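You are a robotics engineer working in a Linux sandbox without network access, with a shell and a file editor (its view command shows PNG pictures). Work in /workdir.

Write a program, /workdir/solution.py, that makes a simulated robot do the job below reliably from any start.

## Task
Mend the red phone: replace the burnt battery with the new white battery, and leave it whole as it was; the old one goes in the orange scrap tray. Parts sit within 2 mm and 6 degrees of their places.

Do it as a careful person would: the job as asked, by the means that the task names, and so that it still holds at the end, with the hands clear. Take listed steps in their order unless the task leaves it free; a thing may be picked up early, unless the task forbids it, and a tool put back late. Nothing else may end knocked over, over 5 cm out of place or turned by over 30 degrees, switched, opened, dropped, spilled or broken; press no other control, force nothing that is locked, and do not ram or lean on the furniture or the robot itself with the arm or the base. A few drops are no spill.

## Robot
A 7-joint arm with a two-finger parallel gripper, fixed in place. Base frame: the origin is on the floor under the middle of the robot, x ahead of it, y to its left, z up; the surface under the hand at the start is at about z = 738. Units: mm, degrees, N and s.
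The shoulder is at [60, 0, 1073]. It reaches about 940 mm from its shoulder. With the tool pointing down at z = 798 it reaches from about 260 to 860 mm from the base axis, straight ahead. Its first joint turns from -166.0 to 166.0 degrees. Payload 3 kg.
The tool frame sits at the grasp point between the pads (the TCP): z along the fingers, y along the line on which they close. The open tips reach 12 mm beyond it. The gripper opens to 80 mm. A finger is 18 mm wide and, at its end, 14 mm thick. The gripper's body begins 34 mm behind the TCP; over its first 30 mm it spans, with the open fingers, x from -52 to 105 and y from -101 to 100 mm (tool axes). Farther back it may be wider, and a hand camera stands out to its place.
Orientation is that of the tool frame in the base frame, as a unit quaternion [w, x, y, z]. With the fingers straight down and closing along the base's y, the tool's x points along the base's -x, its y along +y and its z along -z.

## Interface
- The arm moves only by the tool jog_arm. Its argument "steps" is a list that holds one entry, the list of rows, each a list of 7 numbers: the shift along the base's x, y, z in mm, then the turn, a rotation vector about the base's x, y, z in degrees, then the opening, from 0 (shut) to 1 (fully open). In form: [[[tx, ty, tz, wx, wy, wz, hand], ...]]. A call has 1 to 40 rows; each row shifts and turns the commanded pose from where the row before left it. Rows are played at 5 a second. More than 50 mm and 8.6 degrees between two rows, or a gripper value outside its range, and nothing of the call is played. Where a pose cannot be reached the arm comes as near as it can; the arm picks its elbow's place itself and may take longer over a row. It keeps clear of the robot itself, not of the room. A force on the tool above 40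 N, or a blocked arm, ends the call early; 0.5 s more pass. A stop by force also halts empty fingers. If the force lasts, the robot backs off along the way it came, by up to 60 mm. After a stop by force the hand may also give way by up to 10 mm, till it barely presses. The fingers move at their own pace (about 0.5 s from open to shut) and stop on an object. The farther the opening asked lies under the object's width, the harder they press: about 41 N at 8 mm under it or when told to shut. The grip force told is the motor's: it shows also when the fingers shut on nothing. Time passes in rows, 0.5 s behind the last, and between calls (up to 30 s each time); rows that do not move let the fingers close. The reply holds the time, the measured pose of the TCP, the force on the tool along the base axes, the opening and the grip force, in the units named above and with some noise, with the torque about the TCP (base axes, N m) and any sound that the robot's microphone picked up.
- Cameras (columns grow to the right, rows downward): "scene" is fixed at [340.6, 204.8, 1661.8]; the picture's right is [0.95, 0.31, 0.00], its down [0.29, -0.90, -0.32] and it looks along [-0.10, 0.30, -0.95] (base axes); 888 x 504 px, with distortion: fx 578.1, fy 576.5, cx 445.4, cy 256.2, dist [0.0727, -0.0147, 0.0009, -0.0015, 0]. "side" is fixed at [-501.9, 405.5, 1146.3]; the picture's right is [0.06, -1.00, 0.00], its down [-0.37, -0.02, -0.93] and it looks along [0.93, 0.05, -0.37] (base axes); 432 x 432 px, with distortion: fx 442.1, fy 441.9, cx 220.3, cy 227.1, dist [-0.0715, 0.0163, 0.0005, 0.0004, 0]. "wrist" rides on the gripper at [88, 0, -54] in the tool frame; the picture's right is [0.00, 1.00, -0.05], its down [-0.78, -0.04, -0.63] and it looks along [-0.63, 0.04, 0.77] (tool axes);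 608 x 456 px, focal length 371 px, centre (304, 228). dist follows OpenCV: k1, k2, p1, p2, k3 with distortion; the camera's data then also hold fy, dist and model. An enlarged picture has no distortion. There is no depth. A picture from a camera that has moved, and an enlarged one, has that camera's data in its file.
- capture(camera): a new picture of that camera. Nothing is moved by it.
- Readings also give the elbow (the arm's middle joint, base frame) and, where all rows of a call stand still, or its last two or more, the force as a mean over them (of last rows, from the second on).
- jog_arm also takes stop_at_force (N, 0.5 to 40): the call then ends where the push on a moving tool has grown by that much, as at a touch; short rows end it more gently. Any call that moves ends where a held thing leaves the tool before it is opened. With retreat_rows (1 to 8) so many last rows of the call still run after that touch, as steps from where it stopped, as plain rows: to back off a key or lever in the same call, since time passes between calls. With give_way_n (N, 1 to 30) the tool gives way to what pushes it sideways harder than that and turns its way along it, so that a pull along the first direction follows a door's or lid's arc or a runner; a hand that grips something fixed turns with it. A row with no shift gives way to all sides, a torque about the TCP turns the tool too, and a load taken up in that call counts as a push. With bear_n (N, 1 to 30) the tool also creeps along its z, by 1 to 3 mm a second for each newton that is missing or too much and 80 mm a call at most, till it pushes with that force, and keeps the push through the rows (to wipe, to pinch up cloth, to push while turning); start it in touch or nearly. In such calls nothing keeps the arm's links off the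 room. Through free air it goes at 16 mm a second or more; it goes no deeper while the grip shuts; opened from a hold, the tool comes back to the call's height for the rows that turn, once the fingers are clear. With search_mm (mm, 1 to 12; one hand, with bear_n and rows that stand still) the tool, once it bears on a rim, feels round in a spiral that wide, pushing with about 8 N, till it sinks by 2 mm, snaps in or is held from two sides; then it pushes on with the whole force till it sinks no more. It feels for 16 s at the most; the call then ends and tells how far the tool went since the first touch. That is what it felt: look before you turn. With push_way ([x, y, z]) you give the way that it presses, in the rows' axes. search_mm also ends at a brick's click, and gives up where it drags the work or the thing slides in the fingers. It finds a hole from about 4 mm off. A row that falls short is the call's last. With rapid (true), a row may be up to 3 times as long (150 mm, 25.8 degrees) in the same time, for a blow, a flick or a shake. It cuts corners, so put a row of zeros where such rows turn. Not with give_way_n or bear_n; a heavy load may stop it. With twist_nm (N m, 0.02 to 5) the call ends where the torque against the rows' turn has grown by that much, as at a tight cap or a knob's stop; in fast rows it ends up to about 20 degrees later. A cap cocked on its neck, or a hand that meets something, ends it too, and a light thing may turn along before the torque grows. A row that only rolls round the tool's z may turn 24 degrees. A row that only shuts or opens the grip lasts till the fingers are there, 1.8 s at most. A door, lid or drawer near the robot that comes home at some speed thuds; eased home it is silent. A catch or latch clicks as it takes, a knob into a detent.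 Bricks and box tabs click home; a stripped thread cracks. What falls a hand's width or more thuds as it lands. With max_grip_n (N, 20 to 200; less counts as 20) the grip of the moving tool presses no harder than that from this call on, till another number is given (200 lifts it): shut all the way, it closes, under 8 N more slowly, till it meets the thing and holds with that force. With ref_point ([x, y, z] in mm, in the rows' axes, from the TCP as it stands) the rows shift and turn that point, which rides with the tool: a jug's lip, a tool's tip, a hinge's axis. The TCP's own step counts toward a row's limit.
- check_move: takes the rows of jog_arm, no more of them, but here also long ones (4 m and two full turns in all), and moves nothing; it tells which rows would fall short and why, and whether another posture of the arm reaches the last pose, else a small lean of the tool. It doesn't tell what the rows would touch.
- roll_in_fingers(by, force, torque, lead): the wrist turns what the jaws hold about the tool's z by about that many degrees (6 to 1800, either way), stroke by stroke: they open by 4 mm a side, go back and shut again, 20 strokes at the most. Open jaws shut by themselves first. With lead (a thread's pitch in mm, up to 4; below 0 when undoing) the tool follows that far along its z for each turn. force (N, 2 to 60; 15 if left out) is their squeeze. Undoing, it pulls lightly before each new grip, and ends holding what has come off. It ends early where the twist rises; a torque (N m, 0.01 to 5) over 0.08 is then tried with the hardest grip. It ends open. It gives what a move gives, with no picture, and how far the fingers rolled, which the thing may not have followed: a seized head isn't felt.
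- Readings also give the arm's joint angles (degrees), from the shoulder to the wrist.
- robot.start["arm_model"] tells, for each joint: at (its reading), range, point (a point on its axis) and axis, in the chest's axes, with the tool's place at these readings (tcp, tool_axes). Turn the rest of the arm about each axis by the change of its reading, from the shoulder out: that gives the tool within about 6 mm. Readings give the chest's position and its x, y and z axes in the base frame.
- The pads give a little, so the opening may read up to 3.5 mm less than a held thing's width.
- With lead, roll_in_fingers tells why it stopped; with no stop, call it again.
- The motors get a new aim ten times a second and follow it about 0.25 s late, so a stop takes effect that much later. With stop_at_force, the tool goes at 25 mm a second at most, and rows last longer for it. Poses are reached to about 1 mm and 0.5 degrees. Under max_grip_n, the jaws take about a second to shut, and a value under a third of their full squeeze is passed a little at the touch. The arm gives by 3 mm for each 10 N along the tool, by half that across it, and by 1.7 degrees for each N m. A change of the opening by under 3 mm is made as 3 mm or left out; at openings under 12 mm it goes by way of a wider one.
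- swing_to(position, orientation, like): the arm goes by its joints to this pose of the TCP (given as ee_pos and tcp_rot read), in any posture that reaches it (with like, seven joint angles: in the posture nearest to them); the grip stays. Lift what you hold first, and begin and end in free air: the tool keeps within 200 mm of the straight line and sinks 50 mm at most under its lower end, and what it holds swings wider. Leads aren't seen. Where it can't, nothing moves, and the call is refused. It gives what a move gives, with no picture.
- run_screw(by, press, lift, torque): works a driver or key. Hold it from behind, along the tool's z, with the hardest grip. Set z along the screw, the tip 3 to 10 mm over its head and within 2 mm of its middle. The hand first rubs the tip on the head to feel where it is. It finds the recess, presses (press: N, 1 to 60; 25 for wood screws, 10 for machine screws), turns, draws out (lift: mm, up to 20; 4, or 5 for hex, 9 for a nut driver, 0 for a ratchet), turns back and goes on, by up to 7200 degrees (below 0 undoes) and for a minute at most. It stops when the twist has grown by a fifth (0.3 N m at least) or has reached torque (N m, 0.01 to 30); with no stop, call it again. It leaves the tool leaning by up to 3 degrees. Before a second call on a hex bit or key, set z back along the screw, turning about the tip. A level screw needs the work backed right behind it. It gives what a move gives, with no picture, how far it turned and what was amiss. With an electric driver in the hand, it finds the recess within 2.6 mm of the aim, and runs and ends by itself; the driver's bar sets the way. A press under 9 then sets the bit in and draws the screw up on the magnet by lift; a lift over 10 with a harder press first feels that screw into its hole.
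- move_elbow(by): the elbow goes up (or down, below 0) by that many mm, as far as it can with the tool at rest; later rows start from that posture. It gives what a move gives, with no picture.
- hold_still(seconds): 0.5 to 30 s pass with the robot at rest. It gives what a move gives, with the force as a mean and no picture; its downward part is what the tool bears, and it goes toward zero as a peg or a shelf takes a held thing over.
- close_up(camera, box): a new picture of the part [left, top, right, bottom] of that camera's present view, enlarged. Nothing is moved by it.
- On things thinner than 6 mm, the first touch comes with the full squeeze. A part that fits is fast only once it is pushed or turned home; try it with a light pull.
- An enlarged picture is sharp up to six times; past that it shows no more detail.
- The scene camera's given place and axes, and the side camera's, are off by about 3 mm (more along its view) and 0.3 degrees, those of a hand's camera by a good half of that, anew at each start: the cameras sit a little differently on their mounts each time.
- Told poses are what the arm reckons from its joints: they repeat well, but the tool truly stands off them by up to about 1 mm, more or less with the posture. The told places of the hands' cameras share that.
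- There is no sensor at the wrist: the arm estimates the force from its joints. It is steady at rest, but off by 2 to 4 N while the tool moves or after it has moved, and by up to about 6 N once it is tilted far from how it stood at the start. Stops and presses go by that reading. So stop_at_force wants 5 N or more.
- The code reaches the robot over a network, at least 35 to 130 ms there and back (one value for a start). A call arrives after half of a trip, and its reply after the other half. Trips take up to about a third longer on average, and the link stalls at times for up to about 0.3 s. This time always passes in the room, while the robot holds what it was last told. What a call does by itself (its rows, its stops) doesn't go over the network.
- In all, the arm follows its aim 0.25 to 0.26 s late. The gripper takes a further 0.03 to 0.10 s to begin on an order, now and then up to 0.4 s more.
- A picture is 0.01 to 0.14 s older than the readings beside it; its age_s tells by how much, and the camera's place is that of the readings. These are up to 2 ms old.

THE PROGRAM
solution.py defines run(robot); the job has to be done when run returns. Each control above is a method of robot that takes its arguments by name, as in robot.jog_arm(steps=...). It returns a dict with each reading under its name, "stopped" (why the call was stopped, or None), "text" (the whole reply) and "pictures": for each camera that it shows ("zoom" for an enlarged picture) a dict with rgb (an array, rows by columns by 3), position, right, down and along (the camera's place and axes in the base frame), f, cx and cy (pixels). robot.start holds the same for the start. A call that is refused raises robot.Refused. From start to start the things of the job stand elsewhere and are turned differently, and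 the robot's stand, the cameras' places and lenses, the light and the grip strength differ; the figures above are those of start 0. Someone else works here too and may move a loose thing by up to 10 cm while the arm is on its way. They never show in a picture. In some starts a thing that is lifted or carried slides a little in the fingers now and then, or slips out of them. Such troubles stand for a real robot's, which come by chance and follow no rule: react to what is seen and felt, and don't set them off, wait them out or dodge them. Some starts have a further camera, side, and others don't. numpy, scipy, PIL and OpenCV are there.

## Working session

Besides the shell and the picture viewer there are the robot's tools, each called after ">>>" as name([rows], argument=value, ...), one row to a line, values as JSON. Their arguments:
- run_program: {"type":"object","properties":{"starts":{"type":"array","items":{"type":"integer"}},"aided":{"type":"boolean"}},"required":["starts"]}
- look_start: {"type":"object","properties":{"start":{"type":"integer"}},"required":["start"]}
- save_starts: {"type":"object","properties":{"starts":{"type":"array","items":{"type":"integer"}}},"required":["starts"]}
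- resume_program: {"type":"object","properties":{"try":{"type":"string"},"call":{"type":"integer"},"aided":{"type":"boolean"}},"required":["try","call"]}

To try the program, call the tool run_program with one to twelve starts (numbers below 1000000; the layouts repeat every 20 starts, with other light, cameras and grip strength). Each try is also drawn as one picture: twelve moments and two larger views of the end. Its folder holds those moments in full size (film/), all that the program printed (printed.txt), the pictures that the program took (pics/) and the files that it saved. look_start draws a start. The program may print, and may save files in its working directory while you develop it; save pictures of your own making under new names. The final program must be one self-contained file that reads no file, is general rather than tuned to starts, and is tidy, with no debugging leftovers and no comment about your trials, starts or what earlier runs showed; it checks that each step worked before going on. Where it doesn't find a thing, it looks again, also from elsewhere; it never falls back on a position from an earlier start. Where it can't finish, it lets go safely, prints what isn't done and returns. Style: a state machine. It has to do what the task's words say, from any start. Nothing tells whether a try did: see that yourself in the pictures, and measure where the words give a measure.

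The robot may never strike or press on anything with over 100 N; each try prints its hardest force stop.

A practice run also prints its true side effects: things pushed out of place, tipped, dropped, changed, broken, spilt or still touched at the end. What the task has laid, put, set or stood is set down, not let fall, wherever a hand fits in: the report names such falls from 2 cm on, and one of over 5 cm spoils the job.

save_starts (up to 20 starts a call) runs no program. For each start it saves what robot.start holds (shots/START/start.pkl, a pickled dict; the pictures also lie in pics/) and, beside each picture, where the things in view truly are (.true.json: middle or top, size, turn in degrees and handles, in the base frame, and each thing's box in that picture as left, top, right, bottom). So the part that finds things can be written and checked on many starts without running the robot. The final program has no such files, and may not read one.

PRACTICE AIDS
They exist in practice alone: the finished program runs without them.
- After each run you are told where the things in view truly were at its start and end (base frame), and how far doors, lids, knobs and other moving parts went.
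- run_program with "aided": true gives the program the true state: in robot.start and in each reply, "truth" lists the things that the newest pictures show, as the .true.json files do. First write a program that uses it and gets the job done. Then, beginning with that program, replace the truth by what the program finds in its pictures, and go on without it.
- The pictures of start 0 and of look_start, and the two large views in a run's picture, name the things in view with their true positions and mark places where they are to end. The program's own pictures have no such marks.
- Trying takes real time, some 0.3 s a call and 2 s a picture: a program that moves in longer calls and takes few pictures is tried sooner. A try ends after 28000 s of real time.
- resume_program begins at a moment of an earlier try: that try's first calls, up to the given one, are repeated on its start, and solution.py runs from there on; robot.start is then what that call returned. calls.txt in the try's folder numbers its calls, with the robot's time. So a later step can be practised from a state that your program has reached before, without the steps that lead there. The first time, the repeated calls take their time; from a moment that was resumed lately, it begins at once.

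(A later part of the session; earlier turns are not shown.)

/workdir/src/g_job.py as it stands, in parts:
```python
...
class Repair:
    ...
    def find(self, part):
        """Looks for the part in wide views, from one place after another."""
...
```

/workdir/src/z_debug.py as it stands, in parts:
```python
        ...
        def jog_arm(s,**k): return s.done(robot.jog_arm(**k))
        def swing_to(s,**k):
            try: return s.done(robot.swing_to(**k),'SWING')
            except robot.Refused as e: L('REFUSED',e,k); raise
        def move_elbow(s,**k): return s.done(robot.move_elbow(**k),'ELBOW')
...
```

```bash
cd /workdir
cat > solution.py <<'E'
import numpy as np
def run(robot):
    def J(t,r): print(t,np.round(r['joint angles']).astype(int),np.round(r['elbow']).astype(int),np.round(r['ee_pos']).astype(int),r['text'][r['text'].find('can: '):][:70] if 'reach' in r['text'] else ''); return r
    def sw(t,p,q,like):
        try: return J('swing '+t,robot.swing_to(position=p,orientation=q,**({'like':like} if like else {})))
        except robot.Refused as e: print('swing',t,'no')
    def jog(row,n): return J(str(row),robot.jog_arm(steps=[[row+[0,0,0,1]]*n]))
    r=robot.start; q=r['tcp_rot']
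    r=sw('up',list(np.add(r['ee_pos'],[0,0,10])),q,None) or r
    r=J('e-30',robot.move_elbow(by=-30))
    r=J('e+60',robot.move_elbow(by=60))
    r=jog([0,0,-20],7)
    r=J('e+60',robot.move_elbow(by=60))
    r=jog([-20,0,0],6)
    r=J('e+60',robot.move_elbow(by=60))
    r=jog([20,0,0],6)
    for k in range(5): r=jog([20,0,0],3)
    r=J('e+60',robot.move_elbow(by=60))
    r=sw('any',[196,452,1068],q,[74,0,0,120,0,55,74]) or r
    raise SystemExit
E
```

```text
(no output)
```

>>> run_program(starts=[56,13], aided=true)

```text
start 56: the program ran to its end; ended at 18 s after 15 calls; force stops 0; side effects: none; picture: runs/029_start56/film.png
truly, at the start (base frame, mm): white battery middle [70.0, 533.0, 750.0], turned -11.0 degrees; red back cover middle [238.0, 477.0, 765.0], turned -45.0 degrees; scrap top [281.0, 300.0, 741.0], turned -4.0 degrees; green parts mat middle [108.0, 590.0, 742.0], turned -32.0 degrees; red buzzer motor middle [-161.0, 681.0, 749.0], turned -45.0 degrees
truly, at the end (base frame, mm): white battery middle [70.0, 533.0, 750.0], turned -11.0 degrees; red back cover middle [238.0, 477.0, 765.0], turned -45.0 degrees; scrap top [281.0, 300.0, 741.0], turned -4.0 degrees; green parts mat middle [108.0, 590.0, 742.0], turned -32.0 degrees; orange scrap tray middle [281.0, 300.0, 753.0], turned -4.0 degrees; red buzzer motor middle [-161.0, 681.0, 749.0], turned -45.0 degrees; camera module middle [-104.0, 717.0, 750.0], turned -45.0 degrees; gold aerial block middle [-37.0, 750.0, 749.0], turned -45.0 degrees; blue parts mat middle [-108.0, 771.0, 742.0], turned -45.0 degrees
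swing up [ 34 -74  64 143  60  92  67] [-226 -102 1193] [-104  358 1043] 
e-30 [ 30 -81  64 142  64  98  64] [-242  -91 1159] [-104  358 1043] 
e+60 [ 35 -71  64 143  58  90  68] [-218 -105 1209] [-104  359 1043] 
[0, 0, -20] [ 34 -72  85 150  76  76  64] [-233  -96 1181] [-104  358  903] 
e+60 [ 35 -61  85 151  71  67  67] [-211  -88 1233] [-104  359  903] 
[-20, 0, 0] [ 37 -62  90 139  71  70  82] [-213 -105 1219] [-224  359  902] 
e+60 [ 37 -49  92 140  63  59  86] [-182  -81 1277] [-224  359  902] 
[20, 0, 0] [ 36 -52  84 151  66  60  69] [-185  -77 1274] [-104  359  903] 
[20, 0, 0] [ 28 -74  84 154  78  79  55] [-244  -72 1168] [-44 359 903] 
[20, 0, 0] [ 28 -74  84 154  77  78  55] [-244  -70 1168] [-41 359 902] can: row 1 (row 1: the arm would meet the robot's body; short by 18.0 
[20, 0, 0] [ 28 -74  84 154  77  78  55] [-244  -70 1168] [-41 359 902] can: row 1 (row 1: the arm would meet the robot's body; short by 20.0 
[20, 0, 0] [ 28 -74  84 154  77  78  55] [-244  -70 1168] [-41 359 902] can: row 1 (row 1: the arm would meet the robot's body; short by 20.0 
[20, 0, 0] [ 28 -74  84 154  77  78  55] [-244  -70 1168] [-41 359 902] can: row 1 (row 1: the arm would meet the robot's body; short by 20.0 
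e+60 [ 28 -74  84 154  77  78  55] [-244  -70 1168] [-41 359 902] can: row 1
chest position: [-0.0, 0.1, 1073.1]
chest axes: [[1.0, 0.0,
swing any no

start 13: the program ran to its end; ended at 18 s after 15 calls; force stops 0; side effects: none; picture: runs/029_start13/film.png
truly, at the start (base frame, mm): white battery middle [145.0, 590.0, 754.0], turned 120.0 degrees; red back cover middle [349.0, 558.0, 771.0], turned -41.0 degrees; scrap top [418.0, 400.0, 745.0], turned -56.0 degrees; red buzzer motor middle [-38.0, 732.0, 755.0], turned -47.0 degrees; green parts mat middle [178.0, 649.0, 747.0], turned -32.0 degrees
truly, at the end (base frame, mm): white battery middle [145.0, 590.0, 754.0], turned 120.0 degrees; red back cover middle [349.0, 558.0, 771.0], turned -41.0 degrees; scrap top [418.0, 400.0, 745.0], turned -56.0 degrees; green parts mat middle [178.0, 649.0, 747.0], turned -32.0 degrees; orange scrap tray middle [418.0, 400.0, 756.0], turned -56.0 degrees
swing up [ 81 -21  26 144  11  56 100] [  17  -38 1395] [ -74  404 1038] 
e-30 [ 81 -21  26 144  11  56 100] [  17  -38 1395] [ -74  404 1038] can: row 1
chest position: [-0.0, -0.2, 1073.0]
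chest axes: [[1.0, 0.0
e+60 [ 81 -21  26 144  11  56 100] [  17  -38 1395] [ -74  404 1038] can: row 1
chest position: [-0.0, -0.2, 1073.0]
chest axes: [[1.0, 0.0
[0, 0, -20] [ 77  -3  32 152   3  31 106] [  30   63 1392] [-73 404 898] 
e+60 [ 77  -3  32 152   3  31 106] [  30   63 1392] [-73 404 898] can: row 1
chest position: [-0.0, -0.2, 1073.0]
chest axes: [[1.0, 0.0
[-20, 0, 0] [ 99   2  18 146  -1  32 119] [  20   85 1386] [-153  404  898] can: row 5 (row 5: the arm would meet the robot's body; short by 20.0 
e+60 [ 99   2  19 146  -1  32 119] [  20   85 1386] [-153  404  898] can: row 1
chest position: [-0.0, -0.2, 1073.0]
chest axes: [[1.0, 0.0
[20, 0, 0] [ 91  -4  13 153   2  30 102] [  41   58 1394] [-33 404 898] 
[20, 0, 0] [ 86  -5   9 155   2  30  93] [  51   52 1395] [ 26 404 898] 
[20, 0, 0] [ 82  -5   5 155   1  30  85] [  61   53 1395] [ 86 404 898] 
[20, 0, 0] [ 77  -4   1 154   0  30  78] [  72   59 1394] [147 404 898] 
[20, 0, 0] [ 72  -2  -2 151   0  31  70] [  85   68 1391] [206 404 898] 
[20, 0, 0] [ 68   2  -5 146   0  32  62] [ 101   82 1386] [267 404 898] 
e+60 [ 68   2  -5 146   0  32  63] [ 101   82 1386] [266 404 898] can: row 1
chest position: [-0.0, -0.2, 1073.0]
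chest axes: [[1.0, 0.0
swing any [ 65 -13   8 133   2  59  72] [  54   13 1399] [ 196  452 1068]
```

```bash
cd /workdir && cat > solution.py <<'E'
import numpy as np
def run(robot):
    def J(t,r): print(t,np.round(r['joint angles']).astype(int),np.round(r['elbow']).astype(int),np.round(r['ee_pos']).astype(int),'SHORT' if 'reach' in r['text'] else ''); return r
    def sw(t,p,q,like):
        try: return J('swing '+t,robot.swing_to(position=p,orientation=q,**({'like':like} if like else {})))
        except robot.Refused as e: print('swing',t,'no')
    r=robot.start; q=r['tcp_rot']; p=np.array(r['ee_pos'])
    for z in (860,950,1300):
      o=[]
      for x,y in ((-100,450),(-100,600),(-250,500),(-300,650)):
        a=np.array([x,y,z]); rows=[list(a-p),list(np.array([250,y,z])-a)]
        t=robot.check_move(steps=[[[float(v) for v in r]+[0,0,30,1] for r in rows]])['text']; o.append('OK' if 'every' in t else t[18:26]+t[t.find('short by')+8:][:7])
      print(z,o)
    r=sw('up',list(np.add(r['ee_pos'],[0,0,10])),q,None) or r
    r=sw('like',[196,452,1068],q,[74,0,0,120,0,55,74]) or sw('any',[196,452,1068],q,None) or sw('low',[196,560,900],q,None) or sw('far',[400,400,1000],q,None) or r
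    r=J('e',robot.move_elbow(by=200))
    raise SystemExit
E
```

```text
(no output)
```

>>> run_program(starts=[56,1], aided=true)

```text
start 56: the program ran to its end; ended at 5 s after 18 calls; force stops 0; side effects: none; picture: runs/030_start56/film.png
truly, at the start (base frame, mm): white battery middle [70.0, 533.0, 750.0], turned -11.0 degrees; red back cover middle [238.0, 477.0, 765.0], turned -45.0 degrees; scrap top [281.0, 300.0, 741.0], turned -4.0 degrees; green parts mat middle [108.0, 590.0, 742.0], turned -32.0 degrees; red buzzer motor middle [-161.0, 681.0, 749.0], turned -45.0 degrees
truly, at the end (base frame, mm): white battery middle [70.0, 533.0, 750.0], turned -11.0 degrees; red back cover middle [238.0, 477.0, 765.0], turned -45.0 degrees; scrap top [281.0, 300.0, 741.0], turned -4.0 degrees; green parts mat middle [108.0, 590.0, 742.0], turned -32.0 degrees; red buzzer motor middle [-161.0, 681.0, 749.0], turned -45.0 degrees
860 ['row 2 (r 311.0 ', 'row 1, 2 25.0 m', 'row 2 (r 213.0 ', 'row 1, 2 72.0 m']
950 ['row 2 (r 298.0 ', 'row 1, 2 31.0 m', 'row 2 (r 211.0 ', 'row 1, 2 68.0 m']
1300 ['row 1, 2 82.0 m', 'row 1, 2 136.0 ', 'row 1, 2 22.0 m', 'row 1, 2 172.0 ']
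swing up [ 34 -74  64 143  60  92  66] [-226 -102 1192] [-104  358 1042] 
swing like no
swing any no
swing low no
swing far no
e [ 51 -48  57 146  42  71  81] [-123 -116 1317] [-104  358 1043] SHORT

start 1: the program ran to its end; ended at 3 s after 18 calls; force stops 0; side effects: none; picture: runs/030_start1/film.png
truly, at the start (base frame, mm): white battery middle [55.0, 666.0, 752.0], turned -36.0 degrees; red back cover middle [245.0, 630.0, 767.0], turned -38.0 degrees; scrap top [389.0, 516.0, 742.0], turned -39.0 degrees
truly, at the end (base frame, mm): white battery middle [55.0, 666.0, 752.0], turned -36.0 degrees; red back cover middle [245.0, 630.0, 767.0], turned -38.0 degrees; scrap top [389.0, 516.0, 742.0], turned -39.0 degrees
860 ['row 2 (r 313.0 ', 'row 1, 2 35.0 m', 'row 2 (r 211.0 ', 'row 1, 2 73.0 m']
950 ['row 2 (r 290.0 ', 'row 1, 2 34.0 m', 'row 2 (r 209.0 ', 'row 1, 2 74.0 m']
1300 ['row 1, 2 40.0 m', 'row 1, 2 129.0 ', 'row 1, 2 22.0 m', 'row 1, 2 164.0 ']
swing up [ 48 -46  57 134  39  79  86] [-123 -102 1323] [-147  378 1104] 
swing like no
swing any no
swing low no
swing far no
e [ 54 -41  54 135  34  75  90] [ -96  -99 1342] [-146  377 1104] SHORT
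```

```bash
cd /workdir && wc -l src/*.py && cat src/a_geom.py src/b_arm.py
```

```text
  126 src/a_geom.py
  178 src/b_arm.py
   61 src/c_view.py
   69 src/d_fit.py
  192 src/e_things.py
  103 src/f_eyes.py
  503 src/g_job.py
   76 src/z_debug.py
 1308 total
"""Replaces the burnt battery of the red phone and closes the phone again.

The back cover, the inner cover and the ribbon link are taken off and parked on
free ground.  The burnt battery goes in the scrap tray, the white one in its
place, and the parked parts are pressed home again in the reverse order.

Poses are 4 x 4 matrices in the base frame, in mm.  A part's frame sits in the
middle of its top face, with z up and x along it, away from the phone's lens
end.  The hand's frame sits between the fingertips, with z up along the
fingers, y along their stroke and x away from the hand camera.
"""
from dataclasses import dataclass
from itertools import product

import cv2
import numpy as np
from scipy import ndimage
from scipy.optimize import least_squares, minimize
from scipy.spatial.transform import Rotation

UP = np.array([0.0, 0.0, 1.0])

# The robot
TIP = 12.0                  # the fingertips' reach beyond the TCP
FULL_OPEN = 80.0
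FINGER = (18.0, 14.0)       # a fingertip's width and thickness
HAND_BODY = ((-105, -101, 46), (52, 101, 76))
REACH = 790.0               # from the shoulder, level, with the fingers straight down
WRIST_MIDDLE = -40.0        # about the middle of the last joint's range, degrees
CAMERA_PLAY = (1.5, 1.5, 3.5, 0.2, 0.2, 0.2)    # how far the hand camera's data may be off

# The bench
TABLE_ABOUT = 738.0         # only to begin the search; heights are then seen and felt
PHONE_TOP = 33.5            # over the table, in its holder
MAT = 4.0
TRAY_FLOOR = 4.0

# The way of working
GAP = 4.0                   # between a part and the fingers that go down beside it
GRIP_N = 30
MOST_PUSH = 32.0            # N, to pull a part loose or press it home
MOST_SETBACKS = 10          # with one part
SURVEY_SPOTS = ((-10, -25, 0), (-150, -25, 0), (130, -25, 0), (0, -130, 0))
SEAT_TRIES = ((0, 0), (1.2, 0), (-1.2, 0), (0, 1.2), (0, -1.2), (1, 1), (-1, -1), (1, -1), (-1, 1))
LEANS = ((0, 0), (12, 0), (-12, 0), (0, 16), (0, -16), (26, 0), (-26, 0), (0, 32), (0, -32))
SLIDES = ((0, 0, 0), (0, -2.5, 0), (0, -5, 0), (4, 0, 0), (-4, 0, 0),      # along, up, pitch
          (0, 0, 5), (0, 0, -5), (0, 0, -10))


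class Trouble(Exception):
    """A step did not work; the state machine decides how to go on."""


# ---------------------------------------------------------------- geometry

def pose(xyz=(0, 0, 0), yaw=0.0, pitch=0.0, roll=0.0):
    result = np.eye(4)
    result[:3, :3] = Rotation.from_euler("ZYX", [yaw, pitch, roll], degrees=True).as_matrix()
    result[:3, 3] = xyz
    return result


def angles(frame):
    """Yaw, pitch and roll in degrees."""
    return Rotation.from_matrix(frame[:3, :3]).as_euler("ZYX", degrees=True)


def place(frame):
    return frame[:3, 3].copy()


def yaw_of(frame):
    return float(np.degrees(np.arctan2(frame[1, 0], frame[0, 0])))


def tilt_of(frame):
    return float(np.degrees(np.arccos(np.clip(frame[2, 2], -1, 1))))


def wrap(degrees):
    return (degrees + 180.0) % 360.0 - 180.0


def moved(frame, shift):
    return pose(shift) @ frame


def at_height(frame, z):
    return moved(frame, UP * (z - frame[2, 3]))


def nudged(frame, change):
    """The frame after a shift and a turn (a rotation vector) in its own axes."""
    step = np.eye(4)
    step[:3, :3] = cv2.Rodrigues(np.radians(np.asarray(change[3:6], float)))[0]
    step[:3, 3] = change[:3]
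    return frame @ step


def apply(frame, points):
    return np.asarray(points, float) @ frame[:3, :3].T + frame[:3, 3]


def between(first, second):
    """The second frame as seen from the first."""
    return np.linalg.inv(first) @ second


def apart(first, second):
    """The distance between two frames, seen from above."""
    return float(np.linalg.norm(first[:2, 3] - second[:2, 3]))


def grid(half, step):
    """Points that cover a rectangle of a frame's x-y plane, as rows of y."""
    x, y = np.meshgrid(*(np.arange(-int(h / step), int(h / step) + 1) * step for h in half))
    return np.dstack([x, y, np.zeros_like(x)])


def corners(low, high):
    return np.array(list(product(*zip(low, high))))


TOOL_TO_HAND = pose((0, 0, TIP), pitch=180)
HAND_TO_TOOL = np.linalg.inv(TOOL_TO_HAND)


# --------------------------------------------------------------------- arm

class Arm:
    """Moves the hand and keeps track of its aim, its readings and sounds."""

    def __init__(self, robot):
        self.robot = robot
        self.reading = robot.start
        self.aim = self.hand
        self.opening = FULL_OPEN
        self.sounds = ""
        first_joint = np.array(robot.start["arm_model"]["point"][0])
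        self.shoulder = pose(np.array(robot.start["chest position"])
                             + first_joint @ np.array(robot.start["chest axes"]))

    @property
    def hand(self):
        tool = pose(self.reading["ee_pos"])
        tool[:3, :3] = Rotation.from_quat(np.roll(self.reading["tcp_rot"], -1)).as_matrix()
        return tool @ TOOL_TO_HAND

    @property
    def height(self):
        return self.hand[2, 3]

    @property
    def width(self):
        return self.reading["gripper_width"]

    @property
    def force(self):
        return np.array(self.reading["force"])

    def note(self, reply):
        self.sounds += " " + str(reply.get("heard") or "")
        if "joint angles" in reply:
            self.reading = reply
        return reply

    def bearing(self, frame):
        x, y, _ = place(frame) - place(self.shoulder)
        return float(np.degrees(np.arctan2(y, x)))

    def wrist_twist(self, frame):
        """About how far the last joint stands from the middle of its range."""
        return wrap(self.bearing(frame) - yaw_of(frame) - WRIST_MIDDLE)

    def _angles(self, frame):
        """The frame's angles, with the yaw wound as the wrist can reach it."""
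        result = angles(frame)
        result[0] = self.bearing(frame) - WRIST_MIDDLE - self.wrist_twist(frame)
        return result

    def _line(self, start, goal, step):
        """Hand poses from start to goal, at most step mm apart."""
        begin, end = self._angles(start), self._angles(goal)
        shift = place(goal) - place(start)
        count = int(max(np.linalg.norm(shift) / step, np.abs(end - begin).sum() / 8.0)) + 1
        return [pose(place(start) + shift * share, *(begin + (end - begin) * share))
                for share in np.arange(1, count + 1) / count]

    def _rows(self, path):
        """The rows that lead along a list of hand poses, and the aim that they end at."""
        tool, rows = self.aim @ HAND_TO_TOOL, []
        for frame in path:
            goal = frame @ HAND_TO_TOOL
            shift = np.round(place(goal) - place(tool), 1)
            turn = Rotation.from_matrix(goal[:3, :3] @ tool[:3, :3].T)
            turn = np.round(turn.as_rotvec(degrees=True), 1)
            tool[:3, :3] = Rotation.from_rotvec(turn, degrees=True).as_matrix() @ tool[:3, :3]
            tool[:3, 3] += shift
            rows.append([*shift.tolist(), *turn.tolist(), float(self.opening / FULL_OPEN)])
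        return rows, tool @ TOOL_TO_HAND

    def _follow(self, path, **options):
        """Plays a list of hand poses; tells whether a touch ended it."""
        for first in range(0, len(path), 40):
            rows, end = self._rows(path[first:first + 40])
            reply = self.note(self.robot.jog_arm(steps=[rows], **options))
            stopped = reply["stopped"] or ""
            if "row's line" in stopped:
                self.aim = at_height(self.aim, self.height)
                return True
            if stopped:
                self.aim = self.hand
                if "stop_at_force" in options and "force" in stopped:
                    return True
                raise Trouble(stopped.split(";")[0])
            if "out of reach" in reply["text"]:
                self.aim = self.hand
                self.note(self.robot.move_elbow(by=200))
                raise Trouble("a pose was out of reach")
            self.aim = end
        return False

    def _take_up_drift(self):
        """In free air: after a touch the robot may have shifted its aim by giving way."""
        error = place(self.hand) - place(self.aim)
        self.aim = moved(self.aim, error - np.clip(error, -0.8, 0.8))

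    def move(self, goal, step=30.0, opening=None):
        """Goes to the goal in a straight line and comes to rest."""
        if opening is not None:
            self.opening = opening
        self._follow(self._line(self.aim, goal, step) + [goal] * 2)

    def travel(self, goal):
        """Goes to a pose high over the table; by the joints if the elbow has strayed."""
        if abs(self.reading["joint angles"][2]) > 35:
            self.rise(goal[2, 3] - 120)
            tool = goal @ HAND_TO_TOOL
            last_joint = self.wrist_twist(goal) + WRIST_MIDDLE
            try:
                self.note(self.robot.swing_to(
                    position=place(tool).tolist(),
                    orientation=np.roll(Rotation.from_matrix(tool[:3, :3]).as_quat(), 1).tolist(),
                    like=[self.bearing(goal), 0, 0, 120, 0, 55, last_joint]))
            except self.robot.Refused:
                self.note(self.robot.move_elbow(by=200))
            self.aim = self.hand
        self.move(goal, step=40.0)

    def settle(self, goal):
        """Goes to the goal and corrects the aim till the measured pose agrees from above."""
        self.move(goal)
        for _ in range(4):
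            shift = (place(goal) - place(self.hand)) * (1, 1, 0)
            turn = wrap(yaw_of(goal) - yaw_of(self.hand))
            if np.linalg.norm(shift) <= 0.5 and abs(turn) <= 0.4:
                break
            turn *= abs(turn) > 0.3
            self.move(moved(self.aim, np.clip(0.7 * shift, -1.5, 1.5)) @ pose(yaw=0.7 * turn))

    def feel_toward(self, z, step=0.7, force=5.0):
        """Goes straight up or down to z; tells whether something held the hand back."""
        path = self._line(self.aim, at_height(self.aim, z), step)
        return self._follow(path, stop_at_force=force)

    def touch(self, expected, beyond=7.0):
        """Goes down till the hand rests; tells how far over the expected height, or None."""
        for _ in range(4):
            near = at_height(self.aim, min(expected + 4, self.aim[2, 3]))
            path = (self._line(self.aim, near, 3.5)
                    + self._line(near, at_height(near, expected - beyond), 0.7))
            if not self._follow(path, stop_at_force=5.0):
                return None
            first = self.height
            self.move(at_height(self.aim, first - 1.6))
            if first - self.height < 0.8:
                break
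        return self.height - expected

    def lean(self, depth):
        """Aims that much deeper, giving way to what pushes the hand sideways."""
        self.move(moved(self.aim, np.append(np.clip(0.1 * self.force[:2], -0.5, 0.5), -depth)))

    def rise(self, z):
        into_free_air = z > self.height + 3
        if self.aim[2, 3] < z:
            self.move(at_height(self.aim, z), step=12.0)
        if into_free_air:
            self._take_up_drift()

    def withdraw(self, opening, z):
        """Opens the fingers and draws them up to z, wider if they catch on something."""
        for wider in (0, 4, 8):
            self.set_fingers(opening + wider)
            still_gripping = self.reading["grip_force"] > 5 and self.width > self.opening
            if not still_gripping and not self.feel_toward(z, step=3.0, force=10.0 + wider):
                self._take_up_drift()
                return
        raise Trouble("the fingers do not come free")

    def set_fingers(self, opening, squeeze=GRIP_N):
        self.opening = min(opening, FULL_OPEN)
        self._follow([self.aim] * 2, max_grip_n=squeeze)
```

```bash
cd /workdir && cat src/g_job.py
```

```text
# --------------------------------------------------------------------- job

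class Repair:
    """The state machine: each state is a method that returns the next state.

    find_phone, measure_phone, then for each job: begin_job, [search], locate,
    grip, lift, and park, or scrap and check_tray, or insert, press and inspect;
    then end_job.  After the last job comes finish.  A state that fails raises
    Trouble, which leads to recover or, after too many setbacks, to give_up.
    """

    def __init__(self, robot):
        self.robot = robot
        self.arm = Arm(robot)
        self.eyes = Eyes(robot, self.arm)
        self.cover, self.inner, self.link, self.old, self.new, self.tray = make_things()
        self.jobs = [(self.cover, self.park), (self.inner, self.park), (self.link, self.park),
                     (self.old, self.scrap), (self.new, self.insert), (self.link, self.insert),
                     (self.inner, self.insert), (self.cover, self.insert)]
        self.home = self.arm.hand
        self.bench = None       # on the table under the phone, with y away from the robot
        self.floorplan = None
        self.held = None        # the part's frame as seen from the hand, while it is held
        self.hand_turn = 0      # of the hand on the present part, 0 or 180 degrees
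        self.misleading = []    # frames at which the present part was sought in vain
        self.failed = None      # the state that failed last

    @property
    def part(self):
        """The part of the present job; the last check is about the burnt battery."""
        return self.jobs[0][0] if self.jobs else self.old

    @property
    def placing(self):
        """The state that puts the present part where it is to go."""
        return self.jobs[0][1]

    @property
    def clear_height(self):
        """Above this, nothing on the table is in the way."""
        return self.bench[2, 3] + PHONE_TOP + 12

    def run(self):
        state = self.find_phone
        while state:
            try:
                state = state()
            except (Trouble, self.robot.Refused) as trouble:
                print(f"{self.part.name}, {state.__name__}: {trouble}")
                self.failed = state
                self.part.setbacks += 1
                state = self.recover if self.part.setbacks <= MOST_SETBACKS else self.give_up

    # States: finding the phone

    def find_phone(self):
        """Looks from afar, then makes sure from above with the hand camera."""
        cover, found = self.cover, []
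        outline = Thing(cover.name, cover.size, cover.patches[:1])
        for camera in ("scene", "wrist"):
            found += outline.spot(self.eyes.look(camera), pose(UP * (TABLE_ABOUT + PHONE_TOP)),
                                  (950, 950), 4, 7, range(0, 180, 6))
        for guess in sorted(found, reverse=True)[:3]:
            if guess.score < 0.6 or apart(guess.frame, self.arm.shoulder) > REACH:
                continue
            view = self.eyes.look_down_on(self.bench_under(guess.frame) @ pose(SURVEY_SPOTS[0]))
            rough = cover.spot(view, guess.frame, (40, 40), 1.5, 4, range(0, 360, 4))[0]
            match = cover.fit([view], rough.frame, (5, 5, 0, 0, 0, 5), (5, 3, 2), 0.05)
            if min(rough.score, match.score) > 0.7 and abs(match.scale - 1) < 0.12:
                cover.frame, cover.scale = match.frame, match.scale
                return self.measure_phone
        raise Trouble("the phone is not seen")

    def measure_phone(self):
        """Close views and a touch give the phone's pose, its scale and the camera's error."""
        cover, arm, views = self.cover, self.arm, []
        stands = [cover.frame @ pose(yaw=turn) @ pose((30, 0, 60) if turn % 180 else (0, 0, 45))
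                  for turn in (0, 90, 180, 270)]
        across = min(stands[1::2], key=lambda stand: abs(arm.wrist_twist(stand)))
        for stand in sorted([stands[0], across, stands[2]], key=arm.wrist_twist, reverse=True):
            twist = arm.wrist_twist(stand)
            arm.move(stand @ pose(yaw=twist - np.clip(twist, -130, 130)))
            views.append(self.eyes.look())
        match = cover.fit(views, cover.frame, (5, 5, 10, 0, 0, 3), (10, 6, 3, 1.5),
                          0.05, CAMERA_PLAY)
        cover.frame, cover.scale = match.frame, match.scale

        arm.move(pose(place(cover.frame) + 25 * UP, yaw_of(arm.aim)), opening=0)
        if arm.touch(cover.frame[2, 3] + 4, beyond=15) is None:
            raise Trouble("the phone is not felt")
        top = arm.height
        arm.rise(top + 8)
        arm.set_fingers(FULL_OPEN)
        views.append(self.eyes.look())
        match = cover.fit(views, at_height(cover.frame, top), (5, 5, 0, 0, 0, 3), (5, 3, 1.5, 1),
                          0.05, CAMERA_PLAY)
        if match.score < 0.7:
            raise Trouble("the views of the phone disagree")

        self.eyes.error = match.camera_error
        self.bench = self.bench_under(match.frame)
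        for part in (cover, self.inner, self.link, self.old):
            part.scale, part.seated, part.lost = match.scale, True, False
            part.frame = part.seat = match.frame @ pose(match.scale * np.array(part.in_phone))
        self.new.scale = match.scale
        return self.begin_job

    # States: taking a part

    def begin_job(self):
        if not self.jobs:
            return self.finish
        self.new.seat = self.old.seat
        if self.part.lost:
            return self.search
        if self.placing != self.insert:
            self.survey()
        return self.locate

    def search(self):
        self.find(self.part)
        return self.end_job if self.part is self.old and self.is_scrapped() else self.locate

    def locate(self):
        """Finds the part exactly, by close views and a touch on its top."""
        part, arm = self.part, self.arm
        self.choose_hand_turn()
        view = self.hover(part.frame)
        if part.seated and part is self.old:
            part.first_sight = (view, part.frame)
        elif part.seated:
            part.seated = self.looks_seated(view)
        if not part.seated:
            aside = np.copysign(35, between(part.frame, arm.shoulder)[1, 3])
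            match = part.sight([view, self.hover(part.frame @ pose((0, aside, 0)))])
            if match.score < 0.55:
                self.misleading.append(part.frame)
                part.lost = True
                raise Trouble("it is not where it was")
            is_level = tilt_of(match.frame) < 2.5
            part.frame = pose(place(match.frame), yaw_of(match.frame)) if is_level else match.frame
            self.choose_hand_turn()
            if self.placing == self.insert and self.failed != self.press and self.is_at_seat():
                return self.press

        on_top = self.hand_on_part()
        arm.rise(on_top[2, 3] + 25)
        arm.move(at_height(on_top, arm.aim[2, 3]), opening=0)
        higher = arm.touch(on_top[2, 3])
        if higher is None or not -3 < higher < 3 + 0.25 * tilt_of(part.frame):
            part.missed_grips += 1
            raise Trouble("it is not felt where it was seen")
        if tilt_of(part.frame) < 2.5:
            part.frame = moved(part.frame, higher * UP)
        if part.seated:
            part.seat = part.frame
        return self.grip

    def grip(self):
        part, arm = self.part, self.arm
        on_top = self.hand_on_part()
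        width, top = part.measures[1], on_top[2, 3]
        least, wanted = part.grip_depth
        opening = width + 2 * self.finger_gap()
        slant = abs(between(on_top, part.frame)[1, 2]) * opening / 2
        part.missed_grips += 1
        arm.rise(arm.height + 4 + slant)
        arm.opening = opening
        arm.settle(at_height(on_top, arm.aim[2, 3]))
        arm.feel_toward(top - wanted - slant)
        if top - arm.height < least:
            raise Trouble("a finger landed on something")
        arm.set_fingers(0, GRIP_N + 5 * min(part.setbacks, 3))
        if not -3 < arm.width - width < 1:
            raise Trouble(f"the fingers shut to {arm.width:.1f} mm")
        self.held = between(arm.hand, part.frame)
        return self.lift

    def lift(self):
        part, arm = self.part, self.arm
        part.seated = False
        if arm.feel_toward(arm.height + 16, step=1.2, force=MOST_PUSH):
            self.let_go()
            raise Trouble("it does not come loose")
        self.check_hold()
        part.missed_grips = 0
        arm.rise(self.carry_height(arm.aim))
        return self.placing

    # States: putting it somewhere

    def park(self):
        for _ in range(4):
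            frame = self.floorplan.parking_place(self.part, self.arm, self.held)
            self.floorplan.block(frame)
            self.carry_over(frame)
            self.check_hold()
            height = self.lay(frame)
            if height is not None and height < 3.5:
                self.let_go()
                return self.end_job
        raise Trouble("no place was level")

    def scrap(self):
        tray, arm = self.tray, self.arm
        for _ in range(3):
            if tray.lost:
                return self.set_aside("the tray is not in sight")
            diagonal = wrap(4 * (yaw_of(tray.frame) + 45 - yaw_of(arm.aim))) / 4
            middle = pose(place(tray.frame), yaw_of(arm.aim) + diagonal)
            self.carry_over(middle @ pose((-20, 0, 0), yaw_of(self.held)))
            view, _ = self.check_hold()
            view.hide(apply(arm.hand @ self.held, self.old.box(3)))
            self.spot_tray(view, middle, (70, 70))
            if not tray.lost and apart(tray.frame, middle) < 12:
                break
        floor = at_height(tray.frame, self.bench[2, 3] + TRAY_FLOOR + self.old.measures[2])
        height = self.lay(pose(place(floor), yaw_of(arm.aim @ self.held)))
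        if height is None or height > 12:
            return self.set_aside("the tray's floor is not felt")
        self.let_go()
        return self.check_tray

    def check_tray(self):
        self.find(self.old)
        if not self.is_scrapped():
            raise Trouble("it is not seen in the tray")
        return self.end_job

    def insert(self):
        """Lays the part in its seat, trying a little to each side if it rests on a rim."""
        part, arm = self.part, self.arm
        self.carry_over(part.seat)
        _, sits_well = self.check_hold()
        if not sits_well:
            return self.set_aside("it sits badly in the fingers")
        heights = {}
        for shift in SEAT_TRIES + (None,):
            x, y = shift or min(heights, key=lambda tried: heights[tried] + 0.5 * any(tried))
            if heights:
                arm.rise(arm.height + 7)
                arm.move(moved(arm.aim, -3 * UP))
            height = heights[shift] = self.lay(part.seat @ pose((x, y, 0)))
            if height is None:
                return self.set_aside("the seat is not felt")
            if height < (4.5 if part.snaps else 1.4):
                break
        self.let_go()
        return self.press

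    def press(self):
        """Presses the part home with shut fingers, till its top is as low as it was."""
        part, arm = self.part, self.arm
        home = part.seat[2, 3]
        arm.sounds = ""
        arm.move(at_height(part.seat @ pose(yaw=self.hand_turn), arm.aim[2, 3]), opening=0)
        at_rest = arm.force[2]
        proud = arm.touch(home, beyond=4)
        if proud is None or proud > 4.5:
            raise Trouble("it is not felt in its seat")
        for _ in range(16):
            pushing = arm.force[2] - at_rest
            is_home = arm.height < home + 0.35 and pushing > 8 and not part.snaps
            if is_home or "snap" in arm.sounds or pushing > MOST_PUSH:
                break
            arm.lean(1.2)
        arm.move(at_height(arm.aim, arm.height - 1.5), step=2.0)
        proud = arm.height - home
        arm.rise(home + 8)
        if abs(proud) > 0.6:
            raise Trouble(f"it stands {proud:.1f} mm proud")
        return self.inspect

    def inspect(self):
        part = self.part
        if not self.looks_seated(self.hover(part.seat)):
            raise Trouble("it does not look seated")
        part.frame, part.seated = part.seat, True
        return self.end_job

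    def end_job(self):
        self.jobs.pop(0)
        self.misleading, self.failed = [], None
        return self.begin_job

    # States: setbacks and endings

    def recover(self):
        """Frees the hand and begins the present job anew, looking before it acts."""
        self.free_hand()
        if self.bench is None:
            tries = self.cover.setbacks
            swing = pose(yaw=25 * ((tries + 1) // 2 % 4) * (-1) ** tries)
            self.arm.rise(self.home[2, 3])
            self.arm.travel(self.arm.shoulder @ swing @ between(self.arm.shoulder, self.home))
            return self.find_phone
        if self.jobs and self.part is self.old and self.failed in (self.search, self.check_tray):
            self.jobs.append(self.jobs.pop(0))      # the phone need not wait for it
        return self.begin_job

    def give_up(self):
        try:
            self.free_hand()
            self.arm.rise(self.arm.height + 80)
        except (Trouble, self.robot.Refused) as trouble:
            print(f"The hand could not be cleared: {trouble}")
        left = [f"{state.__name__} the {part.name}" for part, state in self.jobs]
        print("Not done:", ", ".join(left or ["see the burnt battery in the tray"]))

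    def finish(self):
        """Takes the hand up and looks once more."""
        self.find(self.old)
        if not self.is_scrapped():
            self.jobs.append((self.old, self.scrap))
            raise Trouble("it is no longer in the tray")
        print("The battery is replaced and the phone is whole.")

    # Helpers: looking

    def bench_under(self, cover):
        away = self.arm.bearing(cover) - 90 - yaw_of(cover)
        return cover @ pose(-UP * PHONE_TOP, 90 * round(away / 90))

    def wide_view(self, spot):
        self.arm.rise(self.clear_height + 20)
        view = self.eyes.look_down_on(self.bench @ pose(spot))
        if spot == SURVEY_SPOTS[0]:
            self.floorplan = self.floorplan or Floorplan(view, self.bench)
            self.floorplan.update(view)
        if spot == SURVEY_SPOTS[0] or self.tray.lost:
            self.spot_tray(view, self.bench, (380, 300))
        return view

    def survey(self):
        """Renews the floor plan and the tray's place."""
        for spot in SURVEY_SPOTS:
            self.wide_view(spot)
            if not (self.tray.lost and self.part is self.old):
                return
        raise Trouble("the tray is not seen anywhere")

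    def spot_tray(self, view, around, half):
        tray = self.tray
        rim = at_height(around, self.bench[2, 3] + tray.size[2])
        rough = tray.spot(view, rim, half, 3, 9, range(0, 90, 6))[0]
        tray.lost = rough.score < 0.62
        if not tray.lost:
            match = tray.fit([view], rough.frame, (8, 8, 0, 0, 0, 5), (10, 6, 3), 0.05)
            tray.frame, tray.scale = match.frame, float(np.clip(match.scale, 0.92, 1.08))

    def find(self, part):
        """Looks for the part in wide views, from one place after another."""
        def worth(match):
            if (between(self.bench, match.frame)[1, 3] > self.floorplan.back + 20
                    or apart(match.frame, self.arm.shoulder) > REACH + 50):
                return 0.0
            return match.score - 0.1 * sum(apart(match.frame, at) < 20 for at in self.misleading)

        part.lost = True
        plane = moved(self.bench, UP * (10 + part.measures[2]))
        best = []
        for spot in SURVEY_SPOTS:
            found = part.spot(self.wide_view(spot), plane, (380, 280), 2, 4, range(0, 360, 6))
            best = [max(best + found, key=worth)]
            if worth(best[0]) > 0.72 and not (part is self.old and self.tray.lost):
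                break
        if worth(best[0]) < 0.5:
            raise Trouble("it is not seen anywhere")
        frame = best[0].frame
        if part.ends_alike and abs(yaw_of(between(part.frame, frame))) > 90:
            frame = frame @ pose(yaw=180)
        part.frame, part.lost = frame, False

    def hover(self, frame):
        """A close view of the frame, with the hand turned as it is to grip."""
        above = pose(place(frame), yaw_of(frame) + self.hand_turn)
        self.arm.rise(self.clear_height)
        self.arm.move(at_height(above, max(frame[2, 3] + 40, self.clear_height)), opening=FULL_OPEN)
        return self.eyes.look()

    def is_scrapped(self):
        if self.tray.lost:
            return False
        return np.abs(between(self.tray.frame, self.old.frame)[:2, 3]).max() < 42 * self.tray.scale

    def is_at_seat(self, frame=None):
        off = between(self.part.seat, self.part.frame if frame is None else frame)
        return np.hypot(*off[:2, 3]) < 1.5 and off[2, 3] < 2 and abs(yaw_of(off)) < 2.5

    def looks_seated(self, view):
        match = self.part.fit([view], self.part.seat, (2, 2, 0, 0, 0, 1), (2.5, 1.5, 1))
        return match.score > 0.5 and self.is_at_seat(match.frame)

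    # Helpers: handling

    def grip_place(self):
        """How far along the part to take it; a loose one elsewhere after a missed grip."""
        part = self.part
        return part.scale * part.grips[0 if part.seated else part.missed_grips % len(part.grips)]

    def finger_gap(self):
        """At the link's socket the fingers are to land on its rim, so that they don't grip it."""
        part = self.part
        if part is self.link and apart(part.frame, part.seat) < 4:
            return 0.8
        return GAP if part.missed_grips < len(part.grips) else 1.5

    def choose_hand_turn(self):
        """Which way round suits wrist and room; a part held by its end should face the camera."""
        def cost(turn):
            hands = [frame @ pose((self.grip_place(), 0, 0), turn)
                     for frame in (self.part.frame, self.part.seat)]
            twist = max(abs(self.arm.wrist_twist(hand)) for hand in hands)
            faces_away = self.grip_place() * np.cos(np.radians(turn)) < 0
            return twist + 160 * faces_away + 2 * self.floorplan.overhang(hands[0])

        self.hand_turn = min((0, 180), key=cost)

    def kept_clear(self, hand):
        """The hand's pose, leaning no more than leaves its body clear of the bench."""
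        yaw, pitch, roll = angles(hand)
        for share in np.linspace(1, 0, 11):
            result = pose(place(hand), yaw, share * pitch, share * roll)
            if apply(result, corners(*HAND_BODY))[:, 2].min() > self.clear_height - 5:
                break
        return result

    def hand_on_part(self):
        return self.kept_clear(self.part.frame @ pose((self.grip_place(), 0, 0), self.hand_turn))

    def is_holding(self):
        return self.held is not None and self.arm.width > self.part.measures[1] - 4

    def check_hold(self):
        """Sees how the part sits in the fingers; gives the view and whether it sits well."""
        part, arm = self.part, self.arm
        view = self.eyes.look()
        if not self.is_holding():
            raise Trouble("it slipped out of the fingers")
        yaw, pitch, _ = angles(self.held)
        squared = pose(place(self.held) * (1, 0, 1), 180 * round(yaw / 180), pitch)
        guesses = [self.held] + [pose((x, 0, z), pitch=dip) @ squared for x, z, dip in SLIDES]
        matches = [part.fit([view], arm.hand @ guess, (2, 0.5, 2, 1, 1.5, 0.7), (2.5, 1.5, 1, 0.7))
                   for guess in guesses]
        match = max(matches, key=lambda each: each.score + 0.03 * (each is matches[0]))
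        if match.score > 0.5:
            self.held = between(arm.hand, match.frame)
        slid = abs(abs(self.held[0, 3]) - part.scale * part.grips[0])
        return view, match.score > 0.4 and slid < 8 and tilt_of(self.held) < 7

    def lowest(self, hand):
        """The height of the held part's lowest corner, with the hand at that pose."""
        return apply(hand @ self.held, self.part.box())[:, 2].min()

    def carry_height(self, hand):
        return self.clear_height + max(hand[2, 3] - self.lowest(hand), 0)

    def carry_over(self, frame):
        goal = self.kept_clear(frame @ np.linalg.inv(self.held))
        self.arm.rise(self.carry_height(self.arm.aim) - 1)
        self.arm.move(at_height(goal, self.carry_height(goal)))

    def lay(self, frame):
        """Lowers the held part till it rests; tells how far over the frame that is, or None."""
        goal = self.kept_clear(frame @ np.linalg.inv(self.held))
        dip = frame[2, 3] - self.part.measures[2] - self.lowest(goal)
        self.arm.settle(at_height(goal, self.arm.aim[2, 3]))
        height = self.arm.touch(goal[2, 3] + dip, beyond=7 + dip)
        if not self.is_holding():
            raise Trouble("it slipped out of the fingers")
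        return height

    def let_go(self):
        part, arm = self.part, self.arm
        arm.rise(arm.height)
        part.frame, self.held = arm.hand @ self.held, None
        arm.withdraw(part.measures[1] + 2 * GAP, max(part.frame[2, 3], arm.height) + 7)

    def set_aside(self, reason):
        """Has the held part parked first, so that the hand can look around and take it anew."""
        if self.part.setbacks >= MOST_SETBACKS:
            raise Trouble(reason)
        print(f"{self.part.name}: {reason}")
        self.part.setbacks += 1
        self.jobs.insert(0, (self.part, self.park))
        return self.park

    def free_hand(self):
        """Sets down whatever is still held, and takes the hand up."""
        part, arm = self.part, self.arm
        if self.is_holding():
            arm.feel_toward(self.bench[2, 3] - 3, step=1.5)
            self.let_go()
        elif self.held is not None:
            part.frame, part.lost, self.held = arm.hand @ self.held, True, None
        if arm.opening == 0 and arm.width > 2:
            arm.set_fingers(arm.width + 2 * GAP)
        arm.rise(arm.height + 20 if self.bench is None else max(arm.height + 10, self.clear_height))


def run(robot):
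    Repair(robot).run()
```

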